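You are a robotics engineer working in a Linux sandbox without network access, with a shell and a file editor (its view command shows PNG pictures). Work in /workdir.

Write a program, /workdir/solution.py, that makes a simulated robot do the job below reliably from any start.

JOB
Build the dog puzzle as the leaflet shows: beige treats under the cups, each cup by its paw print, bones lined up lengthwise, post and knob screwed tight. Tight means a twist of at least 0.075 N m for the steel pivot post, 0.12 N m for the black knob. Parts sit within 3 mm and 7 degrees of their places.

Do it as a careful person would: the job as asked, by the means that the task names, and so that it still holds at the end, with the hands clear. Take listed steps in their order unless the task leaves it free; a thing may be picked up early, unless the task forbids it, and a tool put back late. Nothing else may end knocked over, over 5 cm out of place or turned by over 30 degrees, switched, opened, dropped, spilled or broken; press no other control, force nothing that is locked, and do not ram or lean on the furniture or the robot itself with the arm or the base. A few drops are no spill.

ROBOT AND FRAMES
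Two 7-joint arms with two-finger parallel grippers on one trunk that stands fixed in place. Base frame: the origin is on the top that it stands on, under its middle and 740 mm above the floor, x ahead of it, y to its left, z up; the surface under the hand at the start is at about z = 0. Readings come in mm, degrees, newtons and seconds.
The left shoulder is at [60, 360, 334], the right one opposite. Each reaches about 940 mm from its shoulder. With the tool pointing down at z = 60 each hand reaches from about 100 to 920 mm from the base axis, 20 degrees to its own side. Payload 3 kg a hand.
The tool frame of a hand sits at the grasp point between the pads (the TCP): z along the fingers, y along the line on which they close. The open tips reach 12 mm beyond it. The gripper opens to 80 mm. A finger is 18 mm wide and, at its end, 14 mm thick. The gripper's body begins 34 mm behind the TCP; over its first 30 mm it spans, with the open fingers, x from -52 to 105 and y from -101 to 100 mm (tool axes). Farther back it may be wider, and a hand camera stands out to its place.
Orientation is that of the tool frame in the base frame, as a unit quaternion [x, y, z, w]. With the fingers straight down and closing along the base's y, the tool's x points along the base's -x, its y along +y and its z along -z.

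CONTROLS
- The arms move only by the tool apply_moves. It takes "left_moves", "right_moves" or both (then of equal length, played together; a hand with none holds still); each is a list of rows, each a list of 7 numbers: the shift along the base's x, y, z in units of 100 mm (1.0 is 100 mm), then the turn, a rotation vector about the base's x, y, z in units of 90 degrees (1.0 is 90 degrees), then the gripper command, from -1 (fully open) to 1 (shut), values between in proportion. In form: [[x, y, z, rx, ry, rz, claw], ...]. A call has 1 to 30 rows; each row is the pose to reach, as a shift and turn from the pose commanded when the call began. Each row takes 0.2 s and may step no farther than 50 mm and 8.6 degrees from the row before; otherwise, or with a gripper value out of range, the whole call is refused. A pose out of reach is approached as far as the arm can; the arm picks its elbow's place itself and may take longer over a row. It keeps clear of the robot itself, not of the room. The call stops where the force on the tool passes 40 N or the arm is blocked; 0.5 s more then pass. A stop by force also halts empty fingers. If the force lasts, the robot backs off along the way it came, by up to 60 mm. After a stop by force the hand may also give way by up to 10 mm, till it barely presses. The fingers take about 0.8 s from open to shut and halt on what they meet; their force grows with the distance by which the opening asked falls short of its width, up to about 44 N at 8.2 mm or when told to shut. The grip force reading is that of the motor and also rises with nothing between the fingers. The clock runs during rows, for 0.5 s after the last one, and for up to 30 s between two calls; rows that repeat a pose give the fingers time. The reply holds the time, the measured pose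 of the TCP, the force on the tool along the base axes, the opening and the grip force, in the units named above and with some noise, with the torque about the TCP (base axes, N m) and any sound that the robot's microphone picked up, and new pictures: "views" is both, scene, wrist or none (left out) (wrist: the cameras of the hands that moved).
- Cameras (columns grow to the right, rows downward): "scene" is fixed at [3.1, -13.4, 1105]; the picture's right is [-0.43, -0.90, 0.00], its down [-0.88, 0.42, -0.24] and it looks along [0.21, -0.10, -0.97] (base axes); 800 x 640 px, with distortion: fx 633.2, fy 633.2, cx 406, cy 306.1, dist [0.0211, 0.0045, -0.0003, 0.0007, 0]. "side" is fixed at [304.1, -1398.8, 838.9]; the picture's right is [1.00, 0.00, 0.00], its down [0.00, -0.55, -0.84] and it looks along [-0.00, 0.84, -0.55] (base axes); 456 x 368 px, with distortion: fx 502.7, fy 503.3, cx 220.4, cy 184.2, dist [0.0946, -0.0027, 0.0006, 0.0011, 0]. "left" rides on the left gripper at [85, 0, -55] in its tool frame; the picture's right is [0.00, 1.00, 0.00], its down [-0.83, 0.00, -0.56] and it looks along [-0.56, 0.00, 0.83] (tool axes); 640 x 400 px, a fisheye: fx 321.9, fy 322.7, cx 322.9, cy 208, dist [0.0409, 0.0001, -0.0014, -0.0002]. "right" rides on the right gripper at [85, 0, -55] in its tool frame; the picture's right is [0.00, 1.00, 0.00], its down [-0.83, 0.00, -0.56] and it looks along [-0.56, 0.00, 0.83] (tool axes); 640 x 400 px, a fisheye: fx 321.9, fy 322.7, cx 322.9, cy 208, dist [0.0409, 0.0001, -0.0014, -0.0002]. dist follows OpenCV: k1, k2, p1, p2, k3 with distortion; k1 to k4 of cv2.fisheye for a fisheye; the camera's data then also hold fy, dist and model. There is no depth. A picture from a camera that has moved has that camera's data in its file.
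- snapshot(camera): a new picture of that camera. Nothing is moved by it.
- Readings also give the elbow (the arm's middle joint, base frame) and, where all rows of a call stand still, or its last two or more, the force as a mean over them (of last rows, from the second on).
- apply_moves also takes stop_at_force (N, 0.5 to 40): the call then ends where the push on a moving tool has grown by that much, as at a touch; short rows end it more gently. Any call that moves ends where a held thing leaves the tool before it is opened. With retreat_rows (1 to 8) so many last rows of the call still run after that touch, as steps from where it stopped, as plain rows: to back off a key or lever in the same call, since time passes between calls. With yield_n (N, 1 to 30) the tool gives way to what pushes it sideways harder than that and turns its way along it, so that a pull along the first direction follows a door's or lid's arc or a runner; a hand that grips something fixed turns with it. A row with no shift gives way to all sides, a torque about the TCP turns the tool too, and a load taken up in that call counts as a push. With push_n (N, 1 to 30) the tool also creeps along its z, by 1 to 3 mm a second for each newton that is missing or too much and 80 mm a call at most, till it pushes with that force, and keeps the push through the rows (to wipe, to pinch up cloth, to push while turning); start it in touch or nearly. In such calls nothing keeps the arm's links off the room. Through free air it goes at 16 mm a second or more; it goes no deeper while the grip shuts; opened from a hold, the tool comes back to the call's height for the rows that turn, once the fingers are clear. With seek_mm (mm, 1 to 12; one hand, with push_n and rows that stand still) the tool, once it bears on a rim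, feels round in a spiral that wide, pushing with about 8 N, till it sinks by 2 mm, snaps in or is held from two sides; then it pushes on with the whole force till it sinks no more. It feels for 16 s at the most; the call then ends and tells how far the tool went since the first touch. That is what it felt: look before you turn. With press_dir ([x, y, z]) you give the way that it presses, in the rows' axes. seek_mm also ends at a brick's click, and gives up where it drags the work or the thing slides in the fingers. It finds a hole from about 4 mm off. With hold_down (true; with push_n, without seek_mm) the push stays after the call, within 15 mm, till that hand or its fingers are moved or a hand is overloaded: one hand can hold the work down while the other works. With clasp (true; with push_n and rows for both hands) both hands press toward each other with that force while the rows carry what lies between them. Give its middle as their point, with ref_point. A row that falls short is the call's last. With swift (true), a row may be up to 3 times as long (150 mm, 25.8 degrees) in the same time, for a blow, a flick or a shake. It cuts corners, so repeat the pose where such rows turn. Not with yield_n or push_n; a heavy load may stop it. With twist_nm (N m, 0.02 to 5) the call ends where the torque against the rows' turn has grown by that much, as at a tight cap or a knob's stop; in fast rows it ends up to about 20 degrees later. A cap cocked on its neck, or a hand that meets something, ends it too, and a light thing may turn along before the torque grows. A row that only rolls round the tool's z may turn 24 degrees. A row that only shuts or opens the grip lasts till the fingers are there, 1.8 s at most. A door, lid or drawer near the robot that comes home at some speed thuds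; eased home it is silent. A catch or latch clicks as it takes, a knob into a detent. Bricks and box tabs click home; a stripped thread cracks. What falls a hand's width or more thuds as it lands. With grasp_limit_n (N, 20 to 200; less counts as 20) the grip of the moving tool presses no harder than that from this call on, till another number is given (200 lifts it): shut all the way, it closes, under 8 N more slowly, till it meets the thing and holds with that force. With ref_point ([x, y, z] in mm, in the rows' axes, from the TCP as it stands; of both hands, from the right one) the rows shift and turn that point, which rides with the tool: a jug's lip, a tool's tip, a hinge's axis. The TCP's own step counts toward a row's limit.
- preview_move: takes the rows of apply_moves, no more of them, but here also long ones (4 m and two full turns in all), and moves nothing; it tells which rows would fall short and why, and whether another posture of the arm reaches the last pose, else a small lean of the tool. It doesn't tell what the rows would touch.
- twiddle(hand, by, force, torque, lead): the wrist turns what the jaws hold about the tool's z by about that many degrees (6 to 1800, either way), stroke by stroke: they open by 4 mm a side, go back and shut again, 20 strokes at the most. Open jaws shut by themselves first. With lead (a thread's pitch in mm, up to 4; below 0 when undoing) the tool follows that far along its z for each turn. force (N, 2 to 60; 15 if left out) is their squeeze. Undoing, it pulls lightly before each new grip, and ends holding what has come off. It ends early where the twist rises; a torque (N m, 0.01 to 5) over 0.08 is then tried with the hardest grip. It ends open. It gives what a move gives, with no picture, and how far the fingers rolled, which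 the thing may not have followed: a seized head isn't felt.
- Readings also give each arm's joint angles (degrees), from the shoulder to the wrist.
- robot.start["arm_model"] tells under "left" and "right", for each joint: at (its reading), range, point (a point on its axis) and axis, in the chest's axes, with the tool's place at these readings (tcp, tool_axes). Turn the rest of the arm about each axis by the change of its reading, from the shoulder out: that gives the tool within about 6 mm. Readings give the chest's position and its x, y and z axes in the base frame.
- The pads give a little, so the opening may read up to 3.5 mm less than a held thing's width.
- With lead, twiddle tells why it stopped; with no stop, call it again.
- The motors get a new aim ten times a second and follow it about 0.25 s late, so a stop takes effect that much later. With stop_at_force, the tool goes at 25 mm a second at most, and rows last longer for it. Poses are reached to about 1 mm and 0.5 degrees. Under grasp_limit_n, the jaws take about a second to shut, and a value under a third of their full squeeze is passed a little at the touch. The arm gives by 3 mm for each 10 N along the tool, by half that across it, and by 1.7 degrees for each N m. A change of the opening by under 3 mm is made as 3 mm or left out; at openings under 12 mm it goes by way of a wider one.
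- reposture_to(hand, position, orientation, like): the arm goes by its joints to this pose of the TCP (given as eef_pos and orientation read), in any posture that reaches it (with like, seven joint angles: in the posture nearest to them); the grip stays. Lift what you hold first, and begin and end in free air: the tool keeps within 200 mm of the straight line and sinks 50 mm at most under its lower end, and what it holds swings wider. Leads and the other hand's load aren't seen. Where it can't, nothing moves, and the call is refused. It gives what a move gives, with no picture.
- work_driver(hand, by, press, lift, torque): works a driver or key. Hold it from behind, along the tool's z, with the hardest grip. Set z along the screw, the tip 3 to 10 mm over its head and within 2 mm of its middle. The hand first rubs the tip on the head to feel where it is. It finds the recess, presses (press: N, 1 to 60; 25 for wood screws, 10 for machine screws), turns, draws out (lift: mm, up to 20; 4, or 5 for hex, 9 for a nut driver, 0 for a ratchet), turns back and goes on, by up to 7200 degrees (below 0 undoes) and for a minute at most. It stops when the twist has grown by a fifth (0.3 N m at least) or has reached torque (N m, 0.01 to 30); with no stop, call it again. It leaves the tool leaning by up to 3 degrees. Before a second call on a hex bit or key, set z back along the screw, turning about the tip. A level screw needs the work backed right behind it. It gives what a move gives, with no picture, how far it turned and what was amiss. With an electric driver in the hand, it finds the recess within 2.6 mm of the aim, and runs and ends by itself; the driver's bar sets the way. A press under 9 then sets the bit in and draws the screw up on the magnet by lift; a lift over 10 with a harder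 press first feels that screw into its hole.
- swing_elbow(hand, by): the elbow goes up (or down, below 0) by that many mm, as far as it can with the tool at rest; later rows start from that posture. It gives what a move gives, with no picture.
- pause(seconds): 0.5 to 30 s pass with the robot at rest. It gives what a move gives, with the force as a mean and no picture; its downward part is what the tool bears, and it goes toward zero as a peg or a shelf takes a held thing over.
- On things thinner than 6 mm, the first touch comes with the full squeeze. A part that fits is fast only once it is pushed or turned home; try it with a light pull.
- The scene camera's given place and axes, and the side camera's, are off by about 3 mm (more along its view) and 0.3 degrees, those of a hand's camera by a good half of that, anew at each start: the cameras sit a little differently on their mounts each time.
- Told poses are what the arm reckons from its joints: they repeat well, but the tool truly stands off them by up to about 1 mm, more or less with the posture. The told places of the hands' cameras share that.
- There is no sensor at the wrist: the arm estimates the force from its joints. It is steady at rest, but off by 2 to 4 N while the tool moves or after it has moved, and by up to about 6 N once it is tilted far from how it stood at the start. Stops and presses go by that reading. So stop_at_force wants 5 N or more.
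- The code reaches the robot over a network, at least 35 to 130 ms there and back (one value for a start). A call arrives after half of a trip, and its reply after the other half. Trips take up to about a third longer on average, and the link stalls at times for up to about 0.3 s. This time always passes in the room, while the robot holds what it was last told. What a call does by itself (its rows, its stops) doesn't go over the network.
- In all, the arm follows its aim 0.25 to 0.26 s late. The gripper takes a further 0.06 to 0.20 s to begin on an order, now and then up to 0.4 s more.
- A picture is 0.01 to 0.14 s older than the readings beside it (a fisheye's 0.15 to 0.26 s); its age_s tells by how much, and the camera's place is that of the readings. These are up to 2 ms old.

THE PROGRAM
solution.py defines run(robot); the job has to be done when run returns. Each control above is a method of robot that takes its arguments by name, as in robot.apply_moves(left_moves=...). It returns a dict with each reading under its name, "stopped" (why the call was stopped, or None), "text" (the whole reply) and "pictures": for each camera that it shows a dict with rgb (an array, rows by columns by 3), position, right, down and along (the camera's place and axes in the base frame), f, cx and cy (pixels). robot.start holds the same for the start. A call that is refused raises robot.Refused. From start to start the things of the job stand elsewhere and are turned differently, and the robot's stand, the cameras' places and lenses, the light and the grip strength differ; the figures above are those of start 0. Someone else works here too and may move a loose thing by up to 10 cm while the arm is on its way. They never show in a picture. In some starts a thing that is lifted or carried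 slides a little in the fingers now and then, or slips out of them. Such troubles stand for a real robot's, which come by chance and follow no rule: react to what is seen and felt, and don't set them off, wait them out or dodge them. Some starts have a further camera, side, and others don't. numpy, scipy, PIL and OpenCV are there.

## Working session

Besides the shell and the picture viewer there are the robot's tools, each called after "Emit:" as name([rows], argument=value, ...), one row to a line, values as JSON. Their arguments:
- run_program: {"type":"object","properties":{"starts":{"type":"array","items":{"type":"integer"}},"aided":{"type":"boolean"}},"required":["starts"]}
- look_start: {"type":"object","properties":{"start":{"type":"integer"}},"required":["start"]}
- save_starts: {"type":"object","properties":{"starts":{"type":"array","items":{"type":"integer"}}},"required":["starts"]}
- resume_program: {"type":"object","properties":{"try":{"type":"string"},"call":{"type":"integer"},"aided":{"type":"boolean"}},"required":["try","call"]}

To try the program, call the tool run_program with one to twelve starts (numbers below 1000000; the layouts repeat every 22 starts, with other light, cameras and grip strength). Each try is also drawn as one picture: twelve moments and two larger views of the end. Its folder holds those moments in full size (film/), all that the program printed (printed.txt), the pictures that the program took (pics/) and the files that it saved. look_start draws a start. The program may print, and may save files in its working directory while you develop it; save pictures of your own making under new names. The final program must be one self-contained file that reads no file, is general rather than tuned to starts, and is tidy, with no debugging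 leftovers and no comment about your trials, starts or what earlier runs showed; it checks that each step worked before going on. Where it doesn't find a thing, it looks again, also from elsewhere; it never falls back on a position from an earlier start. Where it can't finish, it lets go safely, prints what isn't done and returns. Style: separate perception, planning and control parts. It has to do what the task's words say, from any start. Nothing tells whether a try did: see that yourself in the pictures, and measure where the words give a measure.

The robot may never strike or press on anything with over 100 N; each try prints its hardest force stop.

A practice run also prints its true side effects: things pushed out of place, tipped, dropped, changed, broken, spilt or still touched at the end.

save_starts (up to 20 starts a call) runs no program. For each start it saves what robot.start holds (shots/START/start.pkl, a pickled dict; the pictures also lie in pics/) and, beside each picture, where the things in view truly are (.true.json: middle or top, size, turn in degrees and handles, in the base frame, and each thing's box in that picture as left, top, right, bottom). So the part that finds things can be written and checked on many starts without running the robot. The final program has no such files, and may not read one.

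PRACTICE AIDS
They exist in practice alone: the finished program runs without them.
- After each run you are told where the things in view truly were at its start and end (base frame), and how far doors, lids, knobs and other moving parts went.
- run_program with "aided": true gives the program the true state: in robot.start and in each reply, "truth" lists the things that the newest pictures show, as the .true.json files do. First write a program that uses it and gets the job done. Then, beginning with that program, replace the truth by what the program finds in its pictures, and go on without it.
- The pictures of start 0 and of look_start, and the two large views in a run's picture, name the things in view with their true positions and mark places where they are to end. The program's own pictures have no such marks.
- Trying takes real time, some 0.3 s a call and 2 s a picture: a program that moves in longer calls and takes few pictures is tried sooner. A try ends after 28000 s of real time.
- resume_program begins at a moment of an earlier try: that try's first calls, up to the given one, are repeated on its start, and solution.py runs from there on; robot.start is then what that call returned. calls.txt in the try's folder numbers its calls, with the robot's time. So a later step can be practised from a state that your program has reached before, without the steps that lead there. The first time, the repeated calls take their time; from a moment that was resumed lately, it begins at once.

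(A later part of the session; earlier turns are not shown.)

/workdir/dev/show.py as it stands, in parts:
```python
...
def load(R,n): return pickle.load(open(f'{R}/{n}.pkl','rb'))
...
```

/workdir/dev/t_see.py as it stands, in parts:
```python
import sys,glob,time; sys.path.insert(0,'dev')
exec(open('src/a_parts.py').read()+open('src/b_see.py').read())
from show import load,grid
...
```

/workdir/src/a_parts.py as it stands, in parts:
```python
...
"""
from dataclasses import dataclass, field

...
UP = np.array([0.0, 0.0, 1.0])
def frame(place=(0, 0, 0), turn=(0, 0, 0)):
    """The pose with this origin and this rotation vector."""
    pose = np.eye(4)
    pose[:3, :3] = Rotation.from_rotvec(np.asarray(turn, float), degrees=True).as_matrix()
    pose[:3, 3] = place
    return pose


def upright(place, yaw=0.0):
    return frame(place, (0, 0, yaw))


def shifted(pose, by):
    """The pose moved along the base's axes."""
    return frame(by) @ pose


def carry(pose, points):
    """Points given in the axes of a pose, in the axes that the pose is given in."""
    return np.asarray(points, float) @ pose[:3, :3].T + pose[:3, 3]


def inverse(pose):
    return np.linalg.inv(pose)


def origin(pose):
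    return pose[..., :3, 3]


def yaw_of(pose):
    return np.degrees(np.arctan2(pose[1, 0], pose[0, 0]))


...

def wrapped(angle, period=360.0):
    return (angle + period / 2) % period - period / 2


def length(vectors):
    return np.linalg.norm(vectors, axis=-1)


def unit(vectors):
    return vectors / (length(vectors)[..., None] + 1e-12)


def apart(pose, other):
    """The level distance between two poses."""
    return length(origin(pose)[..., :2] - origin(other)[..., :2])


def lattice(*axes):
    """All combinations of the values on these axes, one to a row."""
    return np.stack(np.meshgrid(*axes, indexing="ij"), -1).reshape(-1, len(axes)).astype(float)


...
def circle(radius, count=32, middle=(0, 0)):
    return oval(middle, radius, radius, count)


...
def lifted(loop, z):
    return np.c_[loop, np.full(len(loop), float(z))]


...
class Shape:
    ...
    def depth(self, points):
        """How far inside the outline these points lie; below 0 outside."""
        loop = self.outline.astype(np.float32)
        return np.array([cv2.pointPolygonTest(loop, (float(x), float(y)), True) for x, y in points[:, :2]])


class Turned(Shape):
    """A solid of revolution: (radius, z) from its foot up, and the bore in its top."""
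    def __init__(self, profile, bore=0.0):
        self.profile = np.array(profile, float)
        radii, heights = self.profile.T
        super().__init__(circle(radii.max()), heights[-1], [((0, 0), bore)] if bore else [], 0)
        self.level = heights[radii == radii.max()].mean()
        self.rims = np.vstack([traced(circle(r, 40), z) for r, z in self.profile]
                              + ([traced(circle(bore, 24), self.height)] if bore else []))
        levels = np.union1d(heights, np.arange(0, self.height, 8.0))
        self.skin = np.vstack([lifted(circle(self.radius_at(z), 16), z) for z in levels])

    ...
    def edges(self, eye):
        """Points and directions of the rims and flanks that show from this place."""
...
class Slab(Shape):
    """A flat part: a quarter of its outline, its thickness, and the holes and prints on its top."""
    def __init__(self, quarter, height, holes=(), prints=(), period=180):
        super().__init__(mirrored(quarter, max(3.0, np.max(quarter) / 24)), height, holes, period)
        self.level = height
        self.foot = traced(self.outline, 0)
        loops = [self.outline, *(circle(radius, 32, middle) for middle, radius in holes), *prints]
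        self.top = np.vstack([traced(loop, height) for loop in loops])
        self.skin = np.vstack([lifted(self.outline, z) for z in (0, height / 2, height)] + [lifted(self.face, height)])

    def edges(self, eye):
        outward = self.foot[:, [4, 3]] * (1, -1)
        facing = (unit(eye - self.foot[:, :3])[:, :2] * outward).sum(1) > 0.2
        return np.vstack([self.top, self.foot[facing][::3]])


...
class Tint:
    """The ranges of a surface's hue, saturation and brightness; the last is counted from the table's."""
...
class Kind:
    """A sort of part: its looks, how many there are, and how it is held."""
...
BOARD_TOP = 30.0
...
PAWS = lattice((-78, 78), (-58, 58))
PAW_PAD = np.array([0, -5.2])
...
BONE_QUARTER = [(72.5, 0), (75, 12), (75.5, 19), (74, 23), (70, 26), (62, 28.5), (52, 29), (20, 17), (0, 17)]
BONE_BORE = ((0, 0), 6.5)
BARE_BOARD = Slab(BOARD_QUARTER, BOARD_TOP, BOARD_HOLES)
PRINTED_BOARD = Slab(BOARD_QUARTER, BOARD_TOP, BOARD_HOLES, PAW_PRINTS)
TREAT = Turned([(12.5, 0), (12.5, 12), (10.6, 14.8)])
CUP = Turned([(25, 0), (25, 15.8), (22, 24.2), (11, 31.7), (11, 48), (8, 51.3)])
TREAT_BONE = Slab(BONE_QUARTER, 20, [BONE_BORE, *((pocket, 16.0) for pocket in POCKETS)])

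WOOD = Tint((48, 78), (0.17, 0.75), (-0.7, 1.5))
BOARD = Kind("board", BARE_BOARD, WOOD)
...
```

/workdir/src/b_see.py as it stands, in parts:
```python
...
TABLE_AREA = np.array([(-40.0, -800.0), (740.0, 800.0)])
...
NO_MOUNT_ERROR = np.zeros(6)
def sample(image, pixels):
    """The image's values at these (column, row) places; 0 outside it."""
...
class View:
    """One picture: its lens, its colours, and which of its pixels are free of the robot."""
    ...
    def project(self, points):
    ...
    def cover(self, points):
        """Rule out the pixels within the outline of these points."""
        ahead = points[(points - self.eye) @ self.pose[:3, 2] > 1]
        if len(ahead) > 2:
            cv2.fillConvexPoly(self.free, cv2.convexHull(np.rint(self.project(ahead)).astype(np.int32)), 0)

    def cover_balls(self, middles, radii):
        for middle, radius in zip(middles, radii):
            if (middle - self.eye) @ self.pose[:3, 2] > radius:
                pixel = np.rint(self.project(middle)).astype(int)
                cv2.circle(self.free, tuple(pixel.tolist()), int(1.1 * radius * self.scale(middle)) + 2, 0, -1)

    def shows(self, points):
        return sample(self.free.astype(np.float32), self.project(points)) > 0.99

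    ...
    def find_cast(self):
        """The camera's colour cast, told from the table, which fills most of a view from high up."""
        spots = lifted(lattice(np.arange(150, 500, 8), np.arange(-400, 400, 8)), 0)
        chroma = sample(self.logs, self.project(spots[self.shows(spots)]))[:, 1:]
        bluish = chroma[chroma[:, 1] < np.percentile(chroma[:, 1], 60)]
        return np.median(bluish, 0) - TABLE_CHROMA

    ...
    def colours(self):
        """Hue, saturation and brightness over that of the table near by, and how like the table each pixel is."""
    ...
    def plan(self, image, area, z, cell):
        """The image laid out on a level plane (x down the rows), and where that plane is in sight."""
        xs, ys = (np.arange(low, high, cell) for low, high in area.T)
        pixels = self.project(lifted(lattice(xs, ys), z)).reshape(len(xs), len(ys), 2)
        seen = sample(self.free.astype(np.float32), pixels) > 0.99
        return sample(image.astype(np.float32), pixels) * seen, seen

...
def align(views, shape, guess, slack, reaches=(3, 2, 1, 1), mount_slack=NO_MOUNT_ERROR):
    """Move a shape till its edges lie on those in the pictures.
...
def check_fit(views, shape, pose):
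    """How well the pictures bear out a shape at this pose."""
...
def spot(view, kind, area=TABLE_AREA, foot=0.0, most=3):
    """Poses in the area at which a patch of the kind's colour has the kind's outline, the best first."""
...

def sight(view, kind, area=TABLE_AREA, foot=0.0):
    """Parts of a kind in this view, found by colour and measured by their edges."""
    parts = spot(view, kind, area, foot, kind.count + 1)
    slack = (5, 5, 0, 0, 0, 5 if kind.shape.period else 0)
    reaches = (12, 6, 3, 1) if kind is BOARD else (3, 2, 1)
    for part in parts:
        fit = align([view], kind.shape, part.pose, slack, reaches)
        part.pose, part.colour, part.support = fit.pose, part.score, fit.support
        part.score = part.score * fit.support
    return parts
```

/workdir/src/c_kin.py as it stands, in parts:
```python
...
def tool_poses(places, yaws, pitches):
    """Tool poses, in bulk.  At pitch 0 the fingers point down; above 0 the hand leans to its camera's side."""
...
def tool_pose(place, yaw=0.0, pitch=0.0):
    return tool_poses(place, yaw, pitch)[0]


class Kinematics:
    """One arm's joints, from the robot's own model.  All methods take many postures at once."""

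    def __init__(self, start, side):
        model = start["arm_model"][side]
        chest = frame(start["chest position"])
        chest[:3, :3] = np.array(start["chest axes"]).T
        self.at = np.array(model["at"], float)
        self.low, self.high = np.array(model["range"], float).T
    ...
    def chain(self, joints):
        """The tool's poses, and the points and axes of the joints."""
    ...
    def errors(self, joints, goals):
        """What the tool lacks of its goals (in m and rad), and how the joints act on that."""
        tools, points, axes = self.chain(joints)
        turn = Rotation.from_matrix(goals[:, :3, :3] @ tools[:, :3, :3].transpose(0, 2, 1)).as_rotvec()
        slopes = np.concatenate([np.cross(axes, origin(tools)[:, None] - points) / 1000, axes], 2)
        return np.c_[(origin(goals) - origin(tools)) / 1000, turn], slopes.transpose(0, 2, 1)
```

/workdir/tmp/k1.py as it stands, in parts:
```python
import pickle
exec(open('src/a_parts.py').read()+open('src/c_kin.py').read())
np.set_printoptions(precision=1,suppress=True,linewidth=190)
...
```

```bash
cd /workdir
python3 - <<'E'
import re
s=open('src/a_parts.py').read()
a=s.index('WOOD = Tint'); 
s=s[:a]+'''WOOD = Tint((57, 77), (0.15, 0.7), (-0.7, 1.5))
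BOARD = Kind("board", BARE_BOARD, WOOD)
BLOCK = Kind("post's block", Slab([(25, 0), (25, 25), (0, 25)], 30, period=90), WOOD)
POST = Kind("post", Turned([(4, 0), (4, 11.8), (6, 12), (6, 101.8), (4, 102), (4, 113.4)]), WOOD, 1, 12, 72)
BEIGE = Kind("beige treat", TREAT, Tint((62, 81), (0.25, 0.8), (-0.45, 1.5)), 4, 25, 4, 20)
BROWN = Kind("brown treat", TREAT, Tint((34, 57), (0.25, 0.72), (-1.7, -0.1)), 4, 25, 4, 20)
CUPS = (Kind("red cup", CUP, Tint((23, 41), (0.64, 2.5)), 1, 22, 33),
        Kind("yellow cup", CUP, Tint((73, 90), (0.64, 2.5)), 1, 22, 33),
        Kind("green cup", CUP, Tint((120, 160), (0.28, 1.5)), 1, 22, 33),
        Kind("blue cup", CUP, Tint((232, 256), (0.5, 2.0)), 1, 22, 33))
SPACER = Kind("spacer", Turned([(16, 0), (16, 14)], 6.3), Tint((0, 360), (0, 0.13), (-0.4, 1.5)), 1, 32, 3)
COLLAR = Kind("collar", Turned([(12, 0), (12, 14)], 6.3), Tint((62, 92), (0.33, 1.6), (-2.2, 2)), 1, 24, 3)
KNOB = Kind("knob", Turned([(16.6, 0), (16.6, 21.3), (11.7, 29)]), Tint((0, 360), (0, 0.19), (-2.5, -0.25)), 1, 33, 4)
ORANGE = Kind("orange bone", TREAT_BONE, Tint((50, 68), (0.42, 1.3), (-0.5, 1.5)), 1, 34, 5)
TEAL = Kind("teal bone", TREAT_BONE, Tint((195, 220), (0.2, 1.3), (-0.7, 1.5)), 1, 34, 5)
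WHITE = Kind("white bone", Slab(BONE_QUARTER, 14, [BONE_BORE]), Tint((0, 360), (0, 0.16), (0.3, 2.0)), 1, 34, 3)
LOOSE_KINDS = (ORANGE, TEAL, WHITE, BLOCK, *CUPS, BEIGE, BROWN, SPACER, COLLAR, KNOB)

POST_IN_BLOCK = 6.2     # the height of its lower end
POST_TOP = 131.5        # when it is screwed in
THREAD_PITCH = 1.25


@dataclass(eq=False)
class Part:
    """One part, where it was last seen, and how convincingly."""
    kind: Kind
    pose: np.ndarray
    score: float = 1.0

    @property
    def skin(self):
        return carry(self.pose, self.kind.shape.skin)


'''
s=s.replace("        self.level = heights[radii == radii.max()].mean()","        self.bore, self.level = bore, heights[radii == radii.max()].mean()")
s=s.replace("from dataclasses import dataclass, field","import copy\nimport itertools\nimport re\nfrom dataclasses import dataclass")
s=s.replace('''def wrapped(''','''def motion(pose, other):
    """The shift and the rotation vector, in the base's axes, that lead from one pose to the other."""
    return origin(other) - origin(pose), Rotation.from_matrix(other[:3, :3] @ pose[:3, :3].T).as_rotvec(degrees=True)


def between(pose, other, share):
    shift, turn = motion(pose, other)
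    return frame(origin(pose) + share * shift, share * turn) @ frame(-origin(pose)) @ pose


def stepped(start, poses, step, turn):
    """The way from the start through the poses, in steps of at most this many mm and degrees."""
    way = []
    for pose in poses:
        shift, twist = motion(start, pose)
        count = int(np.ceil(max(length(shift) / step, length(twist) / turn, 0.1)))
        way += [between(start, pose, (k + 1) / count) for k in range(count)]
        start = pose
    return way


def wrapped(''')
s=s.replace('''def inverse(pose):''','''def raised(pose, by):
    return shifted(pose, by * UP)


def inverse(pose):''')
s=s.replace('''        self.skin = np.vstack([lifted(self.outline, z) for z in (0, height / 2, height)] + [lifted(self.face, height)])''','''        self.skin = np.vstack([lifted(self.outline[::2], z) for z in (0, height / 2)]
                              + [lifted(self.outline, height), lifted(self.face, height)])''')
open('src/a_parts.py','w').write(s)

s=open('src/b_see.py').read()
a=s.index('def sight(')
s=s[:a]+'''def hollow(view, part):
    """Whether the middle of a round part's top is clearly darker than the ring round it."""
    middle, ring = (sample(view.logs, view.project(carry(part.pose, lifted(circle(radius), part.kind.shape.height))))
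                    for radius in (2.5, 8.7))
    return ring[:, 0].mean() - middle[:, 0].mean() > 0.3


def sight(view, kind, area=TABLE_AREA, foot=0.0):
    """The parts of a kind in this view, found by their colour and borne out by their edges."""
    shape, parts = kind.shape, []
    slack = (5, 5, 2, 0.3, 0.3, 5) if kind is BOARD else (5, 5, 0, 0, 0, 5 if shape.period else 0)
    for part in spot(view, kind, area, foot, kind.count + 1):
        fit = align([view], shape, part.pose, slack, (12, 8, 5, 3, 1) if kind is BOARD else (3, 2, 1))
        part = Part(kind, upright((*origin(fit.pose)[:2], foot), yaw_of(fit.pose)), part.score * fit.support)
        if part.score > 0.25 and (shape.period or kind in CUPS or hollow(view, part) == bool(shape.bore)):
            parts.append(part)
    return sorted(parts, key=lambda part: -part.score)


def around(pose, reach):
    return origin(pose)[:2] + np.array([[-reach], [reach]])


def overlap(part, other):
    """Whether two sightings claim the same place."""
    return any(a.kind.shape.depth(carry(inverse(a.pose), origin(b.pose))[None])[0] > -5
               for a, b in ((part, other), (other, part)))


def calibrate(views, board):
    """Solve for a hand camera's mounting error from views of the board at several turns of the wrist."""
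    slack, mount_slack = (5, 5, 0.3, 0.3, 0.3, 3), (2, 2, 3, 0.3, 0.3, 0.3)
    pose = align(views, BARE_BOARD, board, slack, (8, 5, 3), mount_slack).pose
    pose = max((pose, pose @ upright((0, 0, 0), 180)), key=lambda pose: check_fit(views, PRINTED_BOARD, pose).support)
    return align(views, PRINTED_BOARD, pose, slack, (2, 1, 1), mount_slack)


def read_paws(views, board):
    """The cups in the order of the wells, as the colours of the paw prints beside the wells tell."""
    gaps = np.zeros((len(PAWS), len(CUPS)))
    for view, (k, paw) in itertools.product(views, enumerate(PAWS)):
        pad = carry(board, lifted(circle(2.5, 8, paw + PAW_PAD), BOARD_TOP))
        if view.shows(pad).all():
            hue = np.median(sample(view.colours[0].astype(np.float32), view.project(pad)))
            gaps[k] += [abs(wrapped(hue - np.mean(cup.tint.hue))) for cup in CUPS]
    order = min(itertools.permutations(range(len(CUPS))), key=lambda order: gaps[range(len(PAWS)), order].sum())
    return [CUPS[k] for k in order]


def find_surroundings(views, board):
    """The table's left edge, and points on the leaflet, which leans back from where the table is lost from sight."""
    cell, area = 5.0, np.array([(150.0, -950.0), (780.0, 950.0)])
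    xs, ys = (np.arange(low, high, cell) for low, high in area.T)
    bare = np.max([view.plan(view.colours[3], area, 0, cell)[0] for view in views], 0) > 0.5
    bare = cv2.morphologyEx(bare.astype(np.uint8), cv2.MORPH_OPEN, np.ones((4, 4)))
    corners = (carry(board, lifted(BARE_BOARD.outline, 0))[:, :2] - area[0]) / cell
    cv2.fillConvexPoly(bare, np.rint(corners[:, ::-1]).astype(np.int32), 1)
    bare = cv2.morphologyEx(bare, cv2.MORPH_CLOSE, np.ones((21, 21))) > 0
    across = np.flatnonzero(bare[xs < 450].mean(0) > 0.5)
    bare[xs < 450] = True
    foot = np.array([(xs[np.argmin(bare[:, k])] - cell, ys[k]) for k in across[::2] if not bare[xs < 680, k].all()])
    lean = np.tan(np.radians(28))
    leaflet = [lifted(foot.reshape(-1, 2) + (z * lean, 0), z) for z in np.arange(0, 275, 15)]
    return ys[across[-1]], np.vstack(leaflet)


class World:
    """What is known of the table: the board, the loose parts, the fitted parts and the things round them."""

    def __init__(self, board, left_edge, leaflet):
        self.board = Part(BOARD, board)
        self.left_edge, self.leaflet = left_edge, leaflet
        self.loose, self.fitted = [], []
        self.post_in_block = True

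    def move_board(self, pose):
        pose = upright((*origin(pose)[:2], 0), yaw_of(pose))
        for part in self.fitted:
            part.pose = pose @ inverse(self.board.pose) @ part.pose
        self.board.pose = pose

    def standing_posts(self):
        return [Part(POST, raised(part.pose, POST_IN_BLOCK))
                for part in self.loose if part.kind is BLOCK and self.post_in_block]

    def parts(self):
        return [self.board, *self.fitted, *self.loose, *self.standing_posts()]

    def best(self, kind):
        """The most convincing loose parts of a kind, as many as there can be."""
        if kind is POST:
            return [Part(POST, raised(block.pose, POST_IN_BLOCK)) for block in self.best(BLOCK)]
        return sorted((part for part in self.loose if part.kind is kind), key=lambda part: -part.score)[:kind.count]

    def forget(self, part):
        self.loose = [other for other in self.loose if other is not part]

    def observe(self, view, area=TABLE_AREA):
        """Bring the loose parts in an area up to date with a view."""
        table = view.colours[3]
        view = view.without([self.leaflet, self.board.skin, *(part.skin for part in self.fitted)])
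        seen = []
        for part in sorted((part for kind in LOOSE_KINDS for part in sight(view, kind, area)), key=lambda p: -p.score):
            if not any(overlap(part, other) for other in seen):
                seen.append(part)
        for old in list(self.loose):
            face = carry(old.pose, lifted(old.kind.shape.face, old.kind.shape.level))
            rivals = [new for new in seen if overlap(old, new)]
            gone = view.shows(face).mean() > 0.7 and sample(table, view.project(face)).mean() > 0.6
            if gone or any(new.score > (0.6 if new.kind is old.kind else 0.9) * old.score for new in rivals):
                self.forget(old)
            else:
                seen = [new for new in seen if new not in rivals]
        self.loose += seen


'''
s=s.replace('''    def cover_balls(''','''    def without(self, solids):
        """This view with the pixels behind these sets of points ruled out."""
        view = copy.copy(self)
        view.free = self.free.copy()
        for points in solids:
            view.cover(points)
        return view

    def cover_balls(''')
open('src/b_see.py','w').write(s)
E
cat >> src/c_kin.py <<'E'

    def solve(self, goals):
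        """The postures that reach these poses with the elbow straight up, and the room left to their joints."""
        reach = origin(goals) - 200 * goals[:, :3, 2] - self.shoulder
        joints = np.tile([0.0, 10, 0, 120, 0, 50, 0], (len(goals), 1))
        joints[:, 0] = np.degrees(np.arctan2(reach[:, 1], reach[:, 0])) * self.axes[0, 2]
        tools, _, axes = self.chain(joints)
        joints[:, 6] += wrapped(heading(goals) - heading(tools)) * np.sign(axes[:, 6, 2])
        middle = (self.low[6] + self.high[6]) / 2
        for _ in range(16):
            error, slopes = self.errors(joints, goals)
            slopes[:, :, 2] = 0
            step = self.least_motion(slopes, error)
            joints += step / np.maximum(abs(step).max(1, keepdims=True) / 25, 1)
        joints[:, 6] = middle + wrapped(joints[:, 6] - middle)
        return joints, np.where(length(error) < 2e-3, self.leeway(joints), -np.inf)

    def track(self, joints, way):
        """The postures along a way, as the controller takes them: with the least motion.  None if it can't."""
        postures = [np.array(joints, float)]
        for pose in way:
            joints = postures[-1][None]
            for _ in range(2):
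                error, slopes = self.errors(joints, pose[None])
                joints = joints + self.least_motion(slopes, error)
            if length(error[0]) > 0.02 or self.leeway(joints)[0] < min(2, self.leeway(postures[0]) - 0.5):
                return None
            postures.append(joints[0])
        return np.array(postures)

    @staticmethod
    def least_motion(slopes, error):
        back = slopes.transpose(0, 2, 1)
        return np.degrees(back @ np.linalg.solve(slopes @ back + 1e-5 * np.eye(6), error[..., None]))[..., 0]

    def leeway(self, joints):
        """Degrees to the nearest joint limit; a fully stretched elbow counts as one."""
        low = np.maximum(self.low, [-180, -180, -180, 34, -180, -180, -360])
        return np.minimum(joints - low, self.high - joints).min(-1)

    def balls(self, joints):
        """Balls that enclose the arm from shoulder to flange, for each posture, and their radii."""
        tools, points, _ = self.chain(np.atleast_2d(joints))
        spine = [points[:, 0], points[:, 2], points[:, 3], points[:, 4], points[:, 6] - 90 * tools[:, :3, 2], points[:, 6]]
        radii = [100, 72, 90, 75, 60, 52]
        shares = np.arange(0, 1, 0.2)
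        middles = [a + share * (b - a) for a, b in zip(spine, spine[1:]) for share in shares] + spine[-1:]
        return np.stack(middles, 1), np.interp(np.arange(len(middles)) * 0.2, range(len(radii)), radii)


E
python3 - <<'E'
s=open('/workdir/src/c_kin.py').read()
s=s.replace('''class Kinematics:''','''def heading(tools):
    return np.degrees(np.arctan2(-tools[..., 0, 1], tools[..., 1, 1]))


def pitch_of(tool):
    return np.degrees(np.arctan2(-tool[2, 0], -tool[2, 2]))


def tip_drop(pitch):
    """How far the finger tips reach below the TCP."""
    return 12 * np.cos(np.radians(pitch)) + 9 * abs(np.sin(np.radians(pitch)))


def hand_boxes(opening):
    """The hand as boxes in tool axes, each (low, high); y counts to both sides.  The first two are the fingers."""
    half = opening / 2
    return np.array([[(-10, half, -10), (10, half + 14, 12)],
                     [(-11, half, -38), (11, half + 27, -10)],
                     [(-23, -102, -105), (23, 102, -37)],       # the body
                     [(-53, -22, -110), (-20, 22, -47)],        # the box on its back
                     [(63, -24, -95), (107, 24, -33)],          # the camera
                     [(20, -24, -110), (70, 24, -84)],          # its bracket
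                     [(-48, -48, -200), (48, 48, -105)]], float)


def corners(box):
    return lattice(*box.T)


def robot_stand(shoulders):
    """Points on the robot's fixed parts: the arms' bases and the camera pole."""
    solids = [lifted(circle(52), z) for z in (0, 22, 45)] + [lifted(circle(30, 16), z) for z in range(45, 500, 20)]
    solids.append(lattice(np.arange(-30, 73, 17), np.arange(-32, 33, 16), (65, 85, 105)))
    for x, y, _ in shoulders:
        solids += [lifted(circle(76, 40, (x, y)), z) for z in range(0, 280, 20)]
        solids.append(lattice(np.arange(-154, 21, 14.5), (-94, 94), (0, 20, 40)) + (x, y, 0))
    return np.vstack(solids)


class Kinematics:''')
open('/workdir/src/c_kin.py','w').write(s)
E
cat > src/d_plan.py <<'E'
PITCHES = (0, -8, 8, -16, 16, -24, 23, -31, -38)
YAWS = np.arange(0, 360, 15.0)
HOVER = 70.0            # of the hand over its work, when it looks
WALL_GAP = 80.0         # the arms stay within this of the table's left edge
PARKED = {"left": tool_pose((400, 330, 600)), "right": tool_pose((400, -330, 600))}


class Obstacles:
    """What the hand and the arm must keep clear of."""

    def __init__(self, world, stand, ignoring=()):
        parts = [part for part in world.parts() if not any(
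            part.kind is other.kind and apart(part.pose, other.pose) < 15 for other in ignoring)]
        self.points = np.vstack([stand, world.leaflet, *(part.skin for part in parts)]).astype(np.float32)
        self.leaflet = world.leaflet[::5]
        self.wall = world.left_edge + WALL_GAP

    def room(self, tools, opening, load=None):
        """The least gap round the hand, and round a load (points in tool axes), at each of these poses.

        What lies lower than the finger tips doesn't count against the fingers.
        """
        boxes = hand_boxes(opening)
        spread = np.vstack([corners(box) for box in boxes[2:]])
        if load is not None:
            boxes = np.vstack([boxes, [[load.min(0), load.max(0)]]])
        middles, halves = boxes.mean(1).astype(np.float32), (np.diff(boxes, axis=1)[:, 0] / 2).astype(np.float32)
        gaps = []
        for tool in tools:
            near = self.points[abs(self.points - carry(tool, (0, 0, -70))).max(1) < 175]
            local = ((near - origin(tool)) @ tool[:3, :3]).astype(np.float32)
            local[:, 1] = abs(local[:, 1])
            beyond = abs(local[:, None] - middles) - halves
            gap = length(np.maximum(beyond, 0)) + np.minimum(beyond.max(-1), 0)
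            gap[near[:, 2] < tool[2, 3] - tip_drop(pitch_of(tool)) - 0.5, :2] = np.inf
            outer = carry(tool, spread)
            gaps.append(min(gap.min(initial=60), outer[:, 2].min(), self.wall - outer[:, 1].max()))
        return np.array(gaps)

    def arm_room(self, kinematics, postures):
        """The least gap between the arm and the wall, the table or the leaflet, for each posture."""
        middles, radii = kinematics.balls(postures)
        gaps = np.minimum(self.wall - middles[..., 1], middles[..., 2] - 55) - radii
        if len(self.leaflet):
            gaps[:, 12::3] = np.minimum(gaps[:, 12::3], length(middles[:, 12::3, None] - self.leaflet).min(-1) - radii[12::3])
        return gaps.min(1)


def shortage(value, wanted, least):
    """A cost that grows from 0 at the wanted value to 10 at the least one, and forbids what is below."""
    return np.where(value < least, np.inf, 10 * np.clip((wanted - value) / (wanted - least), 0, 1) ** 2)


@dataclass
class Station:
    """Where a part is to be taken or set down, told by the part's pose there."""
    kind: Kind
    pose: np.ndarray
    rise: float = HOVER     # how far above it the hand comes and goes
    gap: float = 7.0        # between the part and each open finger

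    @property
    def opening(self):
        return self.kind.grip_width + 2 * self.gap

    def tools(self, pitch):
        """The poses in which the tool can hold the part here."""
        yaws = yaw_of(self.pose) + np.array([0.0, 180.0]) if self.kind.shape.period else YAWS
        return tool_poses(carry(self.pose, self.kind.tip_height * UP) + tip_drop(pitch) * UP, yaws, pitch)

    def options(self, arm, pitch, obstacles):
        """The tool poses that the arm can take here: (cost, pose, posture above it), the cheapest first."""
        tools = self.tools(pitch)
        postures, leeway = arm.kinematics.solve(np.vstack([tools, frame(self.rise * UP) @ tools]))
        costs = shortage(leeway, 15, 3).reshape(2, -1).max(0)
        reachable = np.flatnonzero(costs < np.inf)
        if len(reachable):
            high = postures[len(tools) + reachable]
            costs[reachable] += (2 * shortage(obstacles.room(tools[reachable], self.opening), 18, 3)
                                 + shortage(obstacles.arm_room(arm.kinematics, high), 30, 0))
        return [(costs[k], tools[k], postures[len(tools) + k]) for k in np.argsort(costs) if costs[k] < np.inf]


@dataclass
class Transfer:
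    """A way for one arm to bring a part from one station to another."""
    cost: float
    arm: "Arm"
    grasp: np.ndarray
    release: np.ndarray


def list_transfers(arms, source, target, obstacles, lean_cost=0.25):
    """The transfers between two stations that the arms' reach and the obstacles allow, the cheapest first."""
    transfers = []
    for pitch, arm in itertools.product(PITCHES, arms):
        base = lean_cost * abs(pitch) + (2 if arm.parked else 0)
        if sum(transfer.cost < base for transfer in transfers) >= 12:
            continue
        picks = source.options(arm, pitch, obstacles)
        places = target.options(arm, pitch, obstacles) if picks else []
        for pick_cost, grasp, posture in picks if places else []:
            ends = [Transfer(base + pick_cost + place_cost + (abs(posture[6] - arm.joints[6]) + abs(end[6] - posture[6])) / 80,
                             arm, grasp, release) for place_cost, release, end in places]
            transfers += sorted(ends, key=lambda transfer: transfer.cost)[::3][:3]
    return sorted(transfers, key=lambda transfer: transfer.cost)


def plan_route(kinematics, joints, start, goal, obstacles, opening, load=None):
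    """A way up, across and down from one pose to another: its poses, and the posture at its end.  None if none is clear."""
    first = np.r_[origin(start), heading(start), pitch_of(start)]
    last = np.r_[origin(goal), first[3] + wrapped(heading(goal) - first[3]), pitch_of(goal)]
    ends = kinematics.solve(goal[None])[0][0]
    wrist_sign = np.sign(kinematics.chain(joints[None])[2][0, 6, 2])
    swing = ((ends[0] - joints[0] - joints[2]) * kinematics.axes[0, 2] + (ends[6] - joints[6]) * wrist_sign)
    last[3] += 360 * np.round((swing - (last[3] - first[3])) / 360)
    lower, upper = sorted((first[2], last[2]))
    for extra, detour in itertools.product((0, 40, 90, 160, 240), (0, 70, 150)):
        height = max(min(upper, max(lower, 260)) + extra, lower)
        tops = [np.r_[end[:2], max(height, end[2]), end[3:]] for end in (first, last)]
        hub = np.array([370, np.clip((first[1] + last[1]) / 2, -150, 150)])
        vias = [top + np.r_[unit(hub - top[:2]) * min(detour, length(hub - top[:2])), 0, 0, 0] for top in tops]
        count = int(abs(last[3] - first[3]) / 45) + 2
        marks = np.array([tops[0], *np.linspace(*vias, count), tops[1]])
        across = list(tool_poses(marks[:, :3], marks[:, 3], marks[:, 4]))
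        gaps = obstacles.room([across[0], *stepped(across[0], across, 25, 15)], opening, load)
        if gaps.min() < min(22, obstacles.room(np.array([raised(across[0], 60), raised(across[-1], 60)]), opening).min() - 1):
            continue
        route = pruned(start, [*across, goal])
        postures = kinematics.track(joints, stepped(start, route, 30, 10))
        if postures is not None and obstacles.arm_room(kinematics, postures).min() > min(0, obstacles.arm_room(kinematics, joints)[0] - 1):
            return route, postures[-1]
    return None


def pruned(start, poses):
    """The poses without those that hardly differ from the one before; the last one stays."""
    kept = [start]
    for pose in poses[:-1]:
        if max(map(length, motion(kept[-1], pose))) > 3 and max(map(length, motion(pose, poses[-1]))) > 3:
            kept.append(pose)
    return kept[1:] + poses[-1:]


E
cat > src/e_control.py <<'E'
# =============================================================================
# Control
# =============================================================================

FULL_OPENING = 80.0


class Setback(Exception):
    """A step didn't work; it may be tried again."""


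class Dropped(Setback):
    """The part left the fingers."""


class Body:
    """The robot as a whole: its last readings, its two arms, and the calls that move them."""

    def __init__(self, robot):
        self.robot, self.readings = robot, robot.start
        self.arms = [Arm(self, side) for side in ("left", "right")]
        self.stand = robot_stand([arm.kinematics.shoulder for arm in self.arms])

    def call(self, control, **arguments):
        try:
            self.readings = getattr(self.robot, control)(**arguments)
        except self.robot.Refused as refusal:
            raise Setback(f"{control} was refused: {refusal}") from refusal
        return self.readings

    def play(self, ways, look=False, **guards):
        """Run the arms through these poses, a row to each.  Returns why that was stopped, or None."""
        count = max(map(len, ways.values()))
        ways = {arm: way + way[-1:] * (count - len(way) + 2 * look) for arm, way in ways.items()}
        while True:
            size = min(arm.rows_in_reach(way) for arm, way in ways.items())
            final = size == len(next(iter(ways.values())))
            moves = {arm.side + "_moves": arm.rows(way[:size]) for arm, way in ways.items()}
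            stopped = self.call("apply_moves", **moves, **guards, views="wrist" if look and final else "none")["stopped"]
            short = [arm for arm, way in ways.items() if not arm.arrived(way[size - 1], stopped or "push_n" in guards)]
            if stopped and "left the tool" in stopped:
                raise Dropped("the part slipped out of the fingers")
            if short and not stopped and "push_n" not in guards:
                stopped = "the arm fell short"
            if stopped or final:
                return stopped
            ways = {arm: way[size:] for arm, way in ways.items()}

    def view(self, picture, mount=NO_MOUNT_ERROR, cast=None, riding=None):
        """A picture as a view, with the robot itself ruled out."""
        view = View(picture, mount, cast)
        pole = lifted(np.zeros((30, 2)), 0) + np.outer(np.arange(30) * 30, UP)
        view.cover_balls(pole, [55, 55, 60, 70, 50] + [35] * 25)
        for arm in self.arms:
            view.cover_balls(np.linspace(arm.kinematics.shoulder * (1, 1, 0.1), arm.kinematics.shoulder, 9), [72] * 9)
            middles, radii = arm.kinematics.balls(arm.joints)
            boxes = hand_boxes(arm.width)
            if arm is riding:
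                view.cover_balls(middles[0, :10], radii[:10])
                slices = [np.array([(-23, y, -50), (23, y + 34, -36)]) for y in np.arange(-102, 102, 34)]
                boxes = [*boxes[:2], *(boxes[:2] * (1, -1, 1)), *slices]
            else:
                view.cover_balls(middles[0], radii)
                boxes = [*boxes, *(boxes[:2] * (1, -1, 1))]
            for box in boxes:
                view.cover(carry(arm.pose, corners(box)))
        return view


class Arm:
    """One arm with its hand and its camera."""

    def __init__(self, body, side):
        self.body, self.side = body, side
        self.kinematics = Kinematics(body.readings, side)
        self.aim = self.pose
        self.opening = FULL_OPENING
        self.mount, self.cast = NO_MOUNT_ERROR, None

    def reading(self, name):
        return self.body.readings[f"{self.side}_{name}"]

    @property
    def pose(self):
        return frame(self.reading("eef_pos"), Rotation.from_quat(self.reading("orientation")).as_rotvec(degrees=True))

    @property
    def joints(self):
        return np.array(self.reading("joint angles"), float)

    @property
    def width(self):
        return self.reading("gripper_width")

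    @property
    def parked(self):
        return length(origin(self.aim) - origin(PARKED[self.side])) < 30

    def rows(self, way):
        claw = 1 - 2 * self.opening / FULL_OPENING
        return [np.r_[shift / 100, turn / 90, claw].tolist() for shift, turn in (motion(self.aim, pose) for pose in way)]

    def rows_in_reach(self, way):
        """How many of these poses fit into one call."""
        turns = [length(motion(self.aim, pose)[1]) for pose in way[:30]]
        return next((k for k, turn in enumerate(turns) if turn > 165), len(turns))

    def arrived(self, aim, interrupted):
        """Keep track of the commanded pose, which the rows count from, and tell whether the tool got there."""
        there = max(map(length, motion(aim, self.pose))) < 4
        self.aim = between(aim, self.pose, 0.4) if there and not interrupted else self.pose
        return there

    def way(self, poses, step=45.0):
        """The rows for a path, which rests for one row at each sharp corner."""
        way, before = [], self.aim
        for pose, after in zip(poses, [*poses[1:], poses[-1]]):
            way += stepped(before, [pose], step, 8.0)
            come, go = origin(pose) - origin(before), origin(after) - origin(pose)
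            if min(length(come), length(go)) > 3 and unit(come) @ unit(go) < 0.5:
                way.append(pose)
            before = pose
        return way

    def go(self, *poses, step=45.0, look=False):
        """Move through free air; with look, return the view from there."""
        stopped = self.body.play({self: self.way(poses, step)}, look)
        if stopped:
            raise Setback(f"the {self.side} arm was stopped: {stopped}")
        return self.last_view() if look else None

    def feel(self, pose, step=2.0, force=6.0):
        """Move slowly and stop at a touch.  Returns whether something was touched."""
        return bool(self.body.play({self: self.way([pose], step)}, stop_at_force=force))

    def seek(self, reach, force):
        """Press down and feel round for a hole."""
        self.body.play({self: [self.aim] * 3}, push_n=force, seek_mm=reach, press_dir=[0, 0, -1])

    def set_fingers(self, opening, force=None):
        self.opening = opening
        self.body.play({self: [self.aim] * 2}, **({"grasp_limit_n": force} if force else {}))

    def last_view(self):
        view = self.body.view(self.body.readings["pictures"][self.side], self.mount, self.cast, self)
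        self.cast = view.cast = view.find_cast() if self.cast is None else self.cast
        return view

    def look(self):
        self.body.play({self: [self.aim]}, look=True)
        return self.last_view()

    def first_shortfall(self, poses):
        """The index of the first pose that the robot's own preview says is out of reach, or None."""
        try:
            text = self.body.robot.preview_move(**{self.side + "_moves": self.rows(poses[:30])})["text"]
        except self.body.robot.Refused:
            return None
        row = re.search(r"fall short: rows? (\d+)", text)
        return int(row.group(1)) - 1 if row else None

    def tidy_posture(self):
        """The elbow wanders from move to move; put it back upright, without moving the tool."""
        (neat,), (leeway,) = self.kinematics.solve(self.aim[None])
        if leeway > 1 and abs(neat - self.joints).max() > 15:
            self.body.call("reposture_to", hand=self.side, position=origin(self.aim).tolist(),
                           orientation=Rotation.from_matrix(self.aim[:3, :3]).as_quat().tolist(), like=neat.tolist())
            self.arrived(self.aim, False)

    def twiddle(self, by, torque):
        """Screw what is between the fingers downward.  Returns whether it came tight, and how far it was turned."""
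        reply = self.body.call("twiddle", hand=self.side, by=by, force=20, torque=torque, lead=THREAD_PITCH)
        self.aim, self.opening = self.pose, self.width
        return "rose to the torque" in (reply["stopped"] or "") + reply["text"]


E
grep -n "rose" -r runs/00[67]*/printed.txt | cut -c1-420 | head -4; ls runs/006_start0 runs/006_start0/pics | head -30; head -c 600 runs/006_start0/calls.txt
```

```text
runs/006_start0/printed.txt:13:twiddle t 115.1 pos [317.4, -224.6, 102.8] q [0.149, 0.989, 0.002, -0.007] F [-0.8, -0.7, 0.2] T [-0.02, 0.09, 0.02] w 20.0 gf 0.2 stop the twist at the wrist rose to the torque asked for {'fingers rolled': 323.0, 'strokes': 5}
runs/006_start0/printed.txt:14:twiddle t 126.8 pos [317.4, -224.6, 102.8] q [0.208, 0.978, 0.001, -0.006] F [-0.8, -0.2, 0.3] T [0.06, 0.11, 0.1] w 20.7 gf 0.1 stop the twist at the wrist rose to the torque asked for {'fingers rolled': 2.0, 'strokes': 2}
runs/006_start0/printed.txt:15:twiddle t 138.1 pos [317.4, -224.7, 102.7] q [0.241, 0.97, 0.002, -0.006] F [-1.9, 1.2, -0.8] T [-0.14, -0.07, 0.09] w 20.0 gf 0.1 stop the twist at the wrist rose to the torque asked for {'fingers rolled': 2.0, 'strokes': 2}
runs/006_start0/printed.txt:16:twiddle t 149.6 pos [317.4, -224.7, 102.5] q [0.263, 0.965, 0.002, -0.006] F [-1.0, 0.7, 0.7] T [-0.11, -0.06, 0.05] w 20.0 gf 0.1 stop the twist at the wrist rose to the torque asked for {'fingers rolled': 2.0, 'strokes': 2}
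runs/006_start0:
calls.txt
film
film.png
p0.pkl
p1.pkl
p2.pkl
p3.pkl
p4.pkl
p5.pkl
p6.pkl
pics
printed.txt
solution.py

runs/006_start0/pics:
000_left.json
000_left.png
000_right.json
000_right.png
000_scene.json
000_scene.png
000_side.json
000_side.png
006_right.json
006_right.png
008_right.json
008_right.png
012_right.json
012_right.png
1 3.2 s apply_moves
2 5.4 s apply_moves
3 6.6 s apply_moves
4 7.4 s apply_moves
5 7.5 s snapshot
6 8.8 s apply_moves
7 8.8 s snapshot
8 10.5 s apply_moves
9 11.5 s apply_moves
10 11.6 s snapshot
11 13.2 s apply_moves
12 13.3 s snapshot
13 16.0 s apply_moves
14 16.8 s apply_moves
15 17.6 s apply_moves
16 18.7 s apply_moves
17 18.8 s snapshot
18 21.3 s apply_moves
19 21.4 s snapshot
20 23.2 s apply_moves
21 50.1 s twiddle
22 77.9 s twiddle
23 115.1 s twiddle
24 126.8 s twiddle
25 138.1 s twiddle
26 149.6 s twiddle
27 149.7 s snapshot
```

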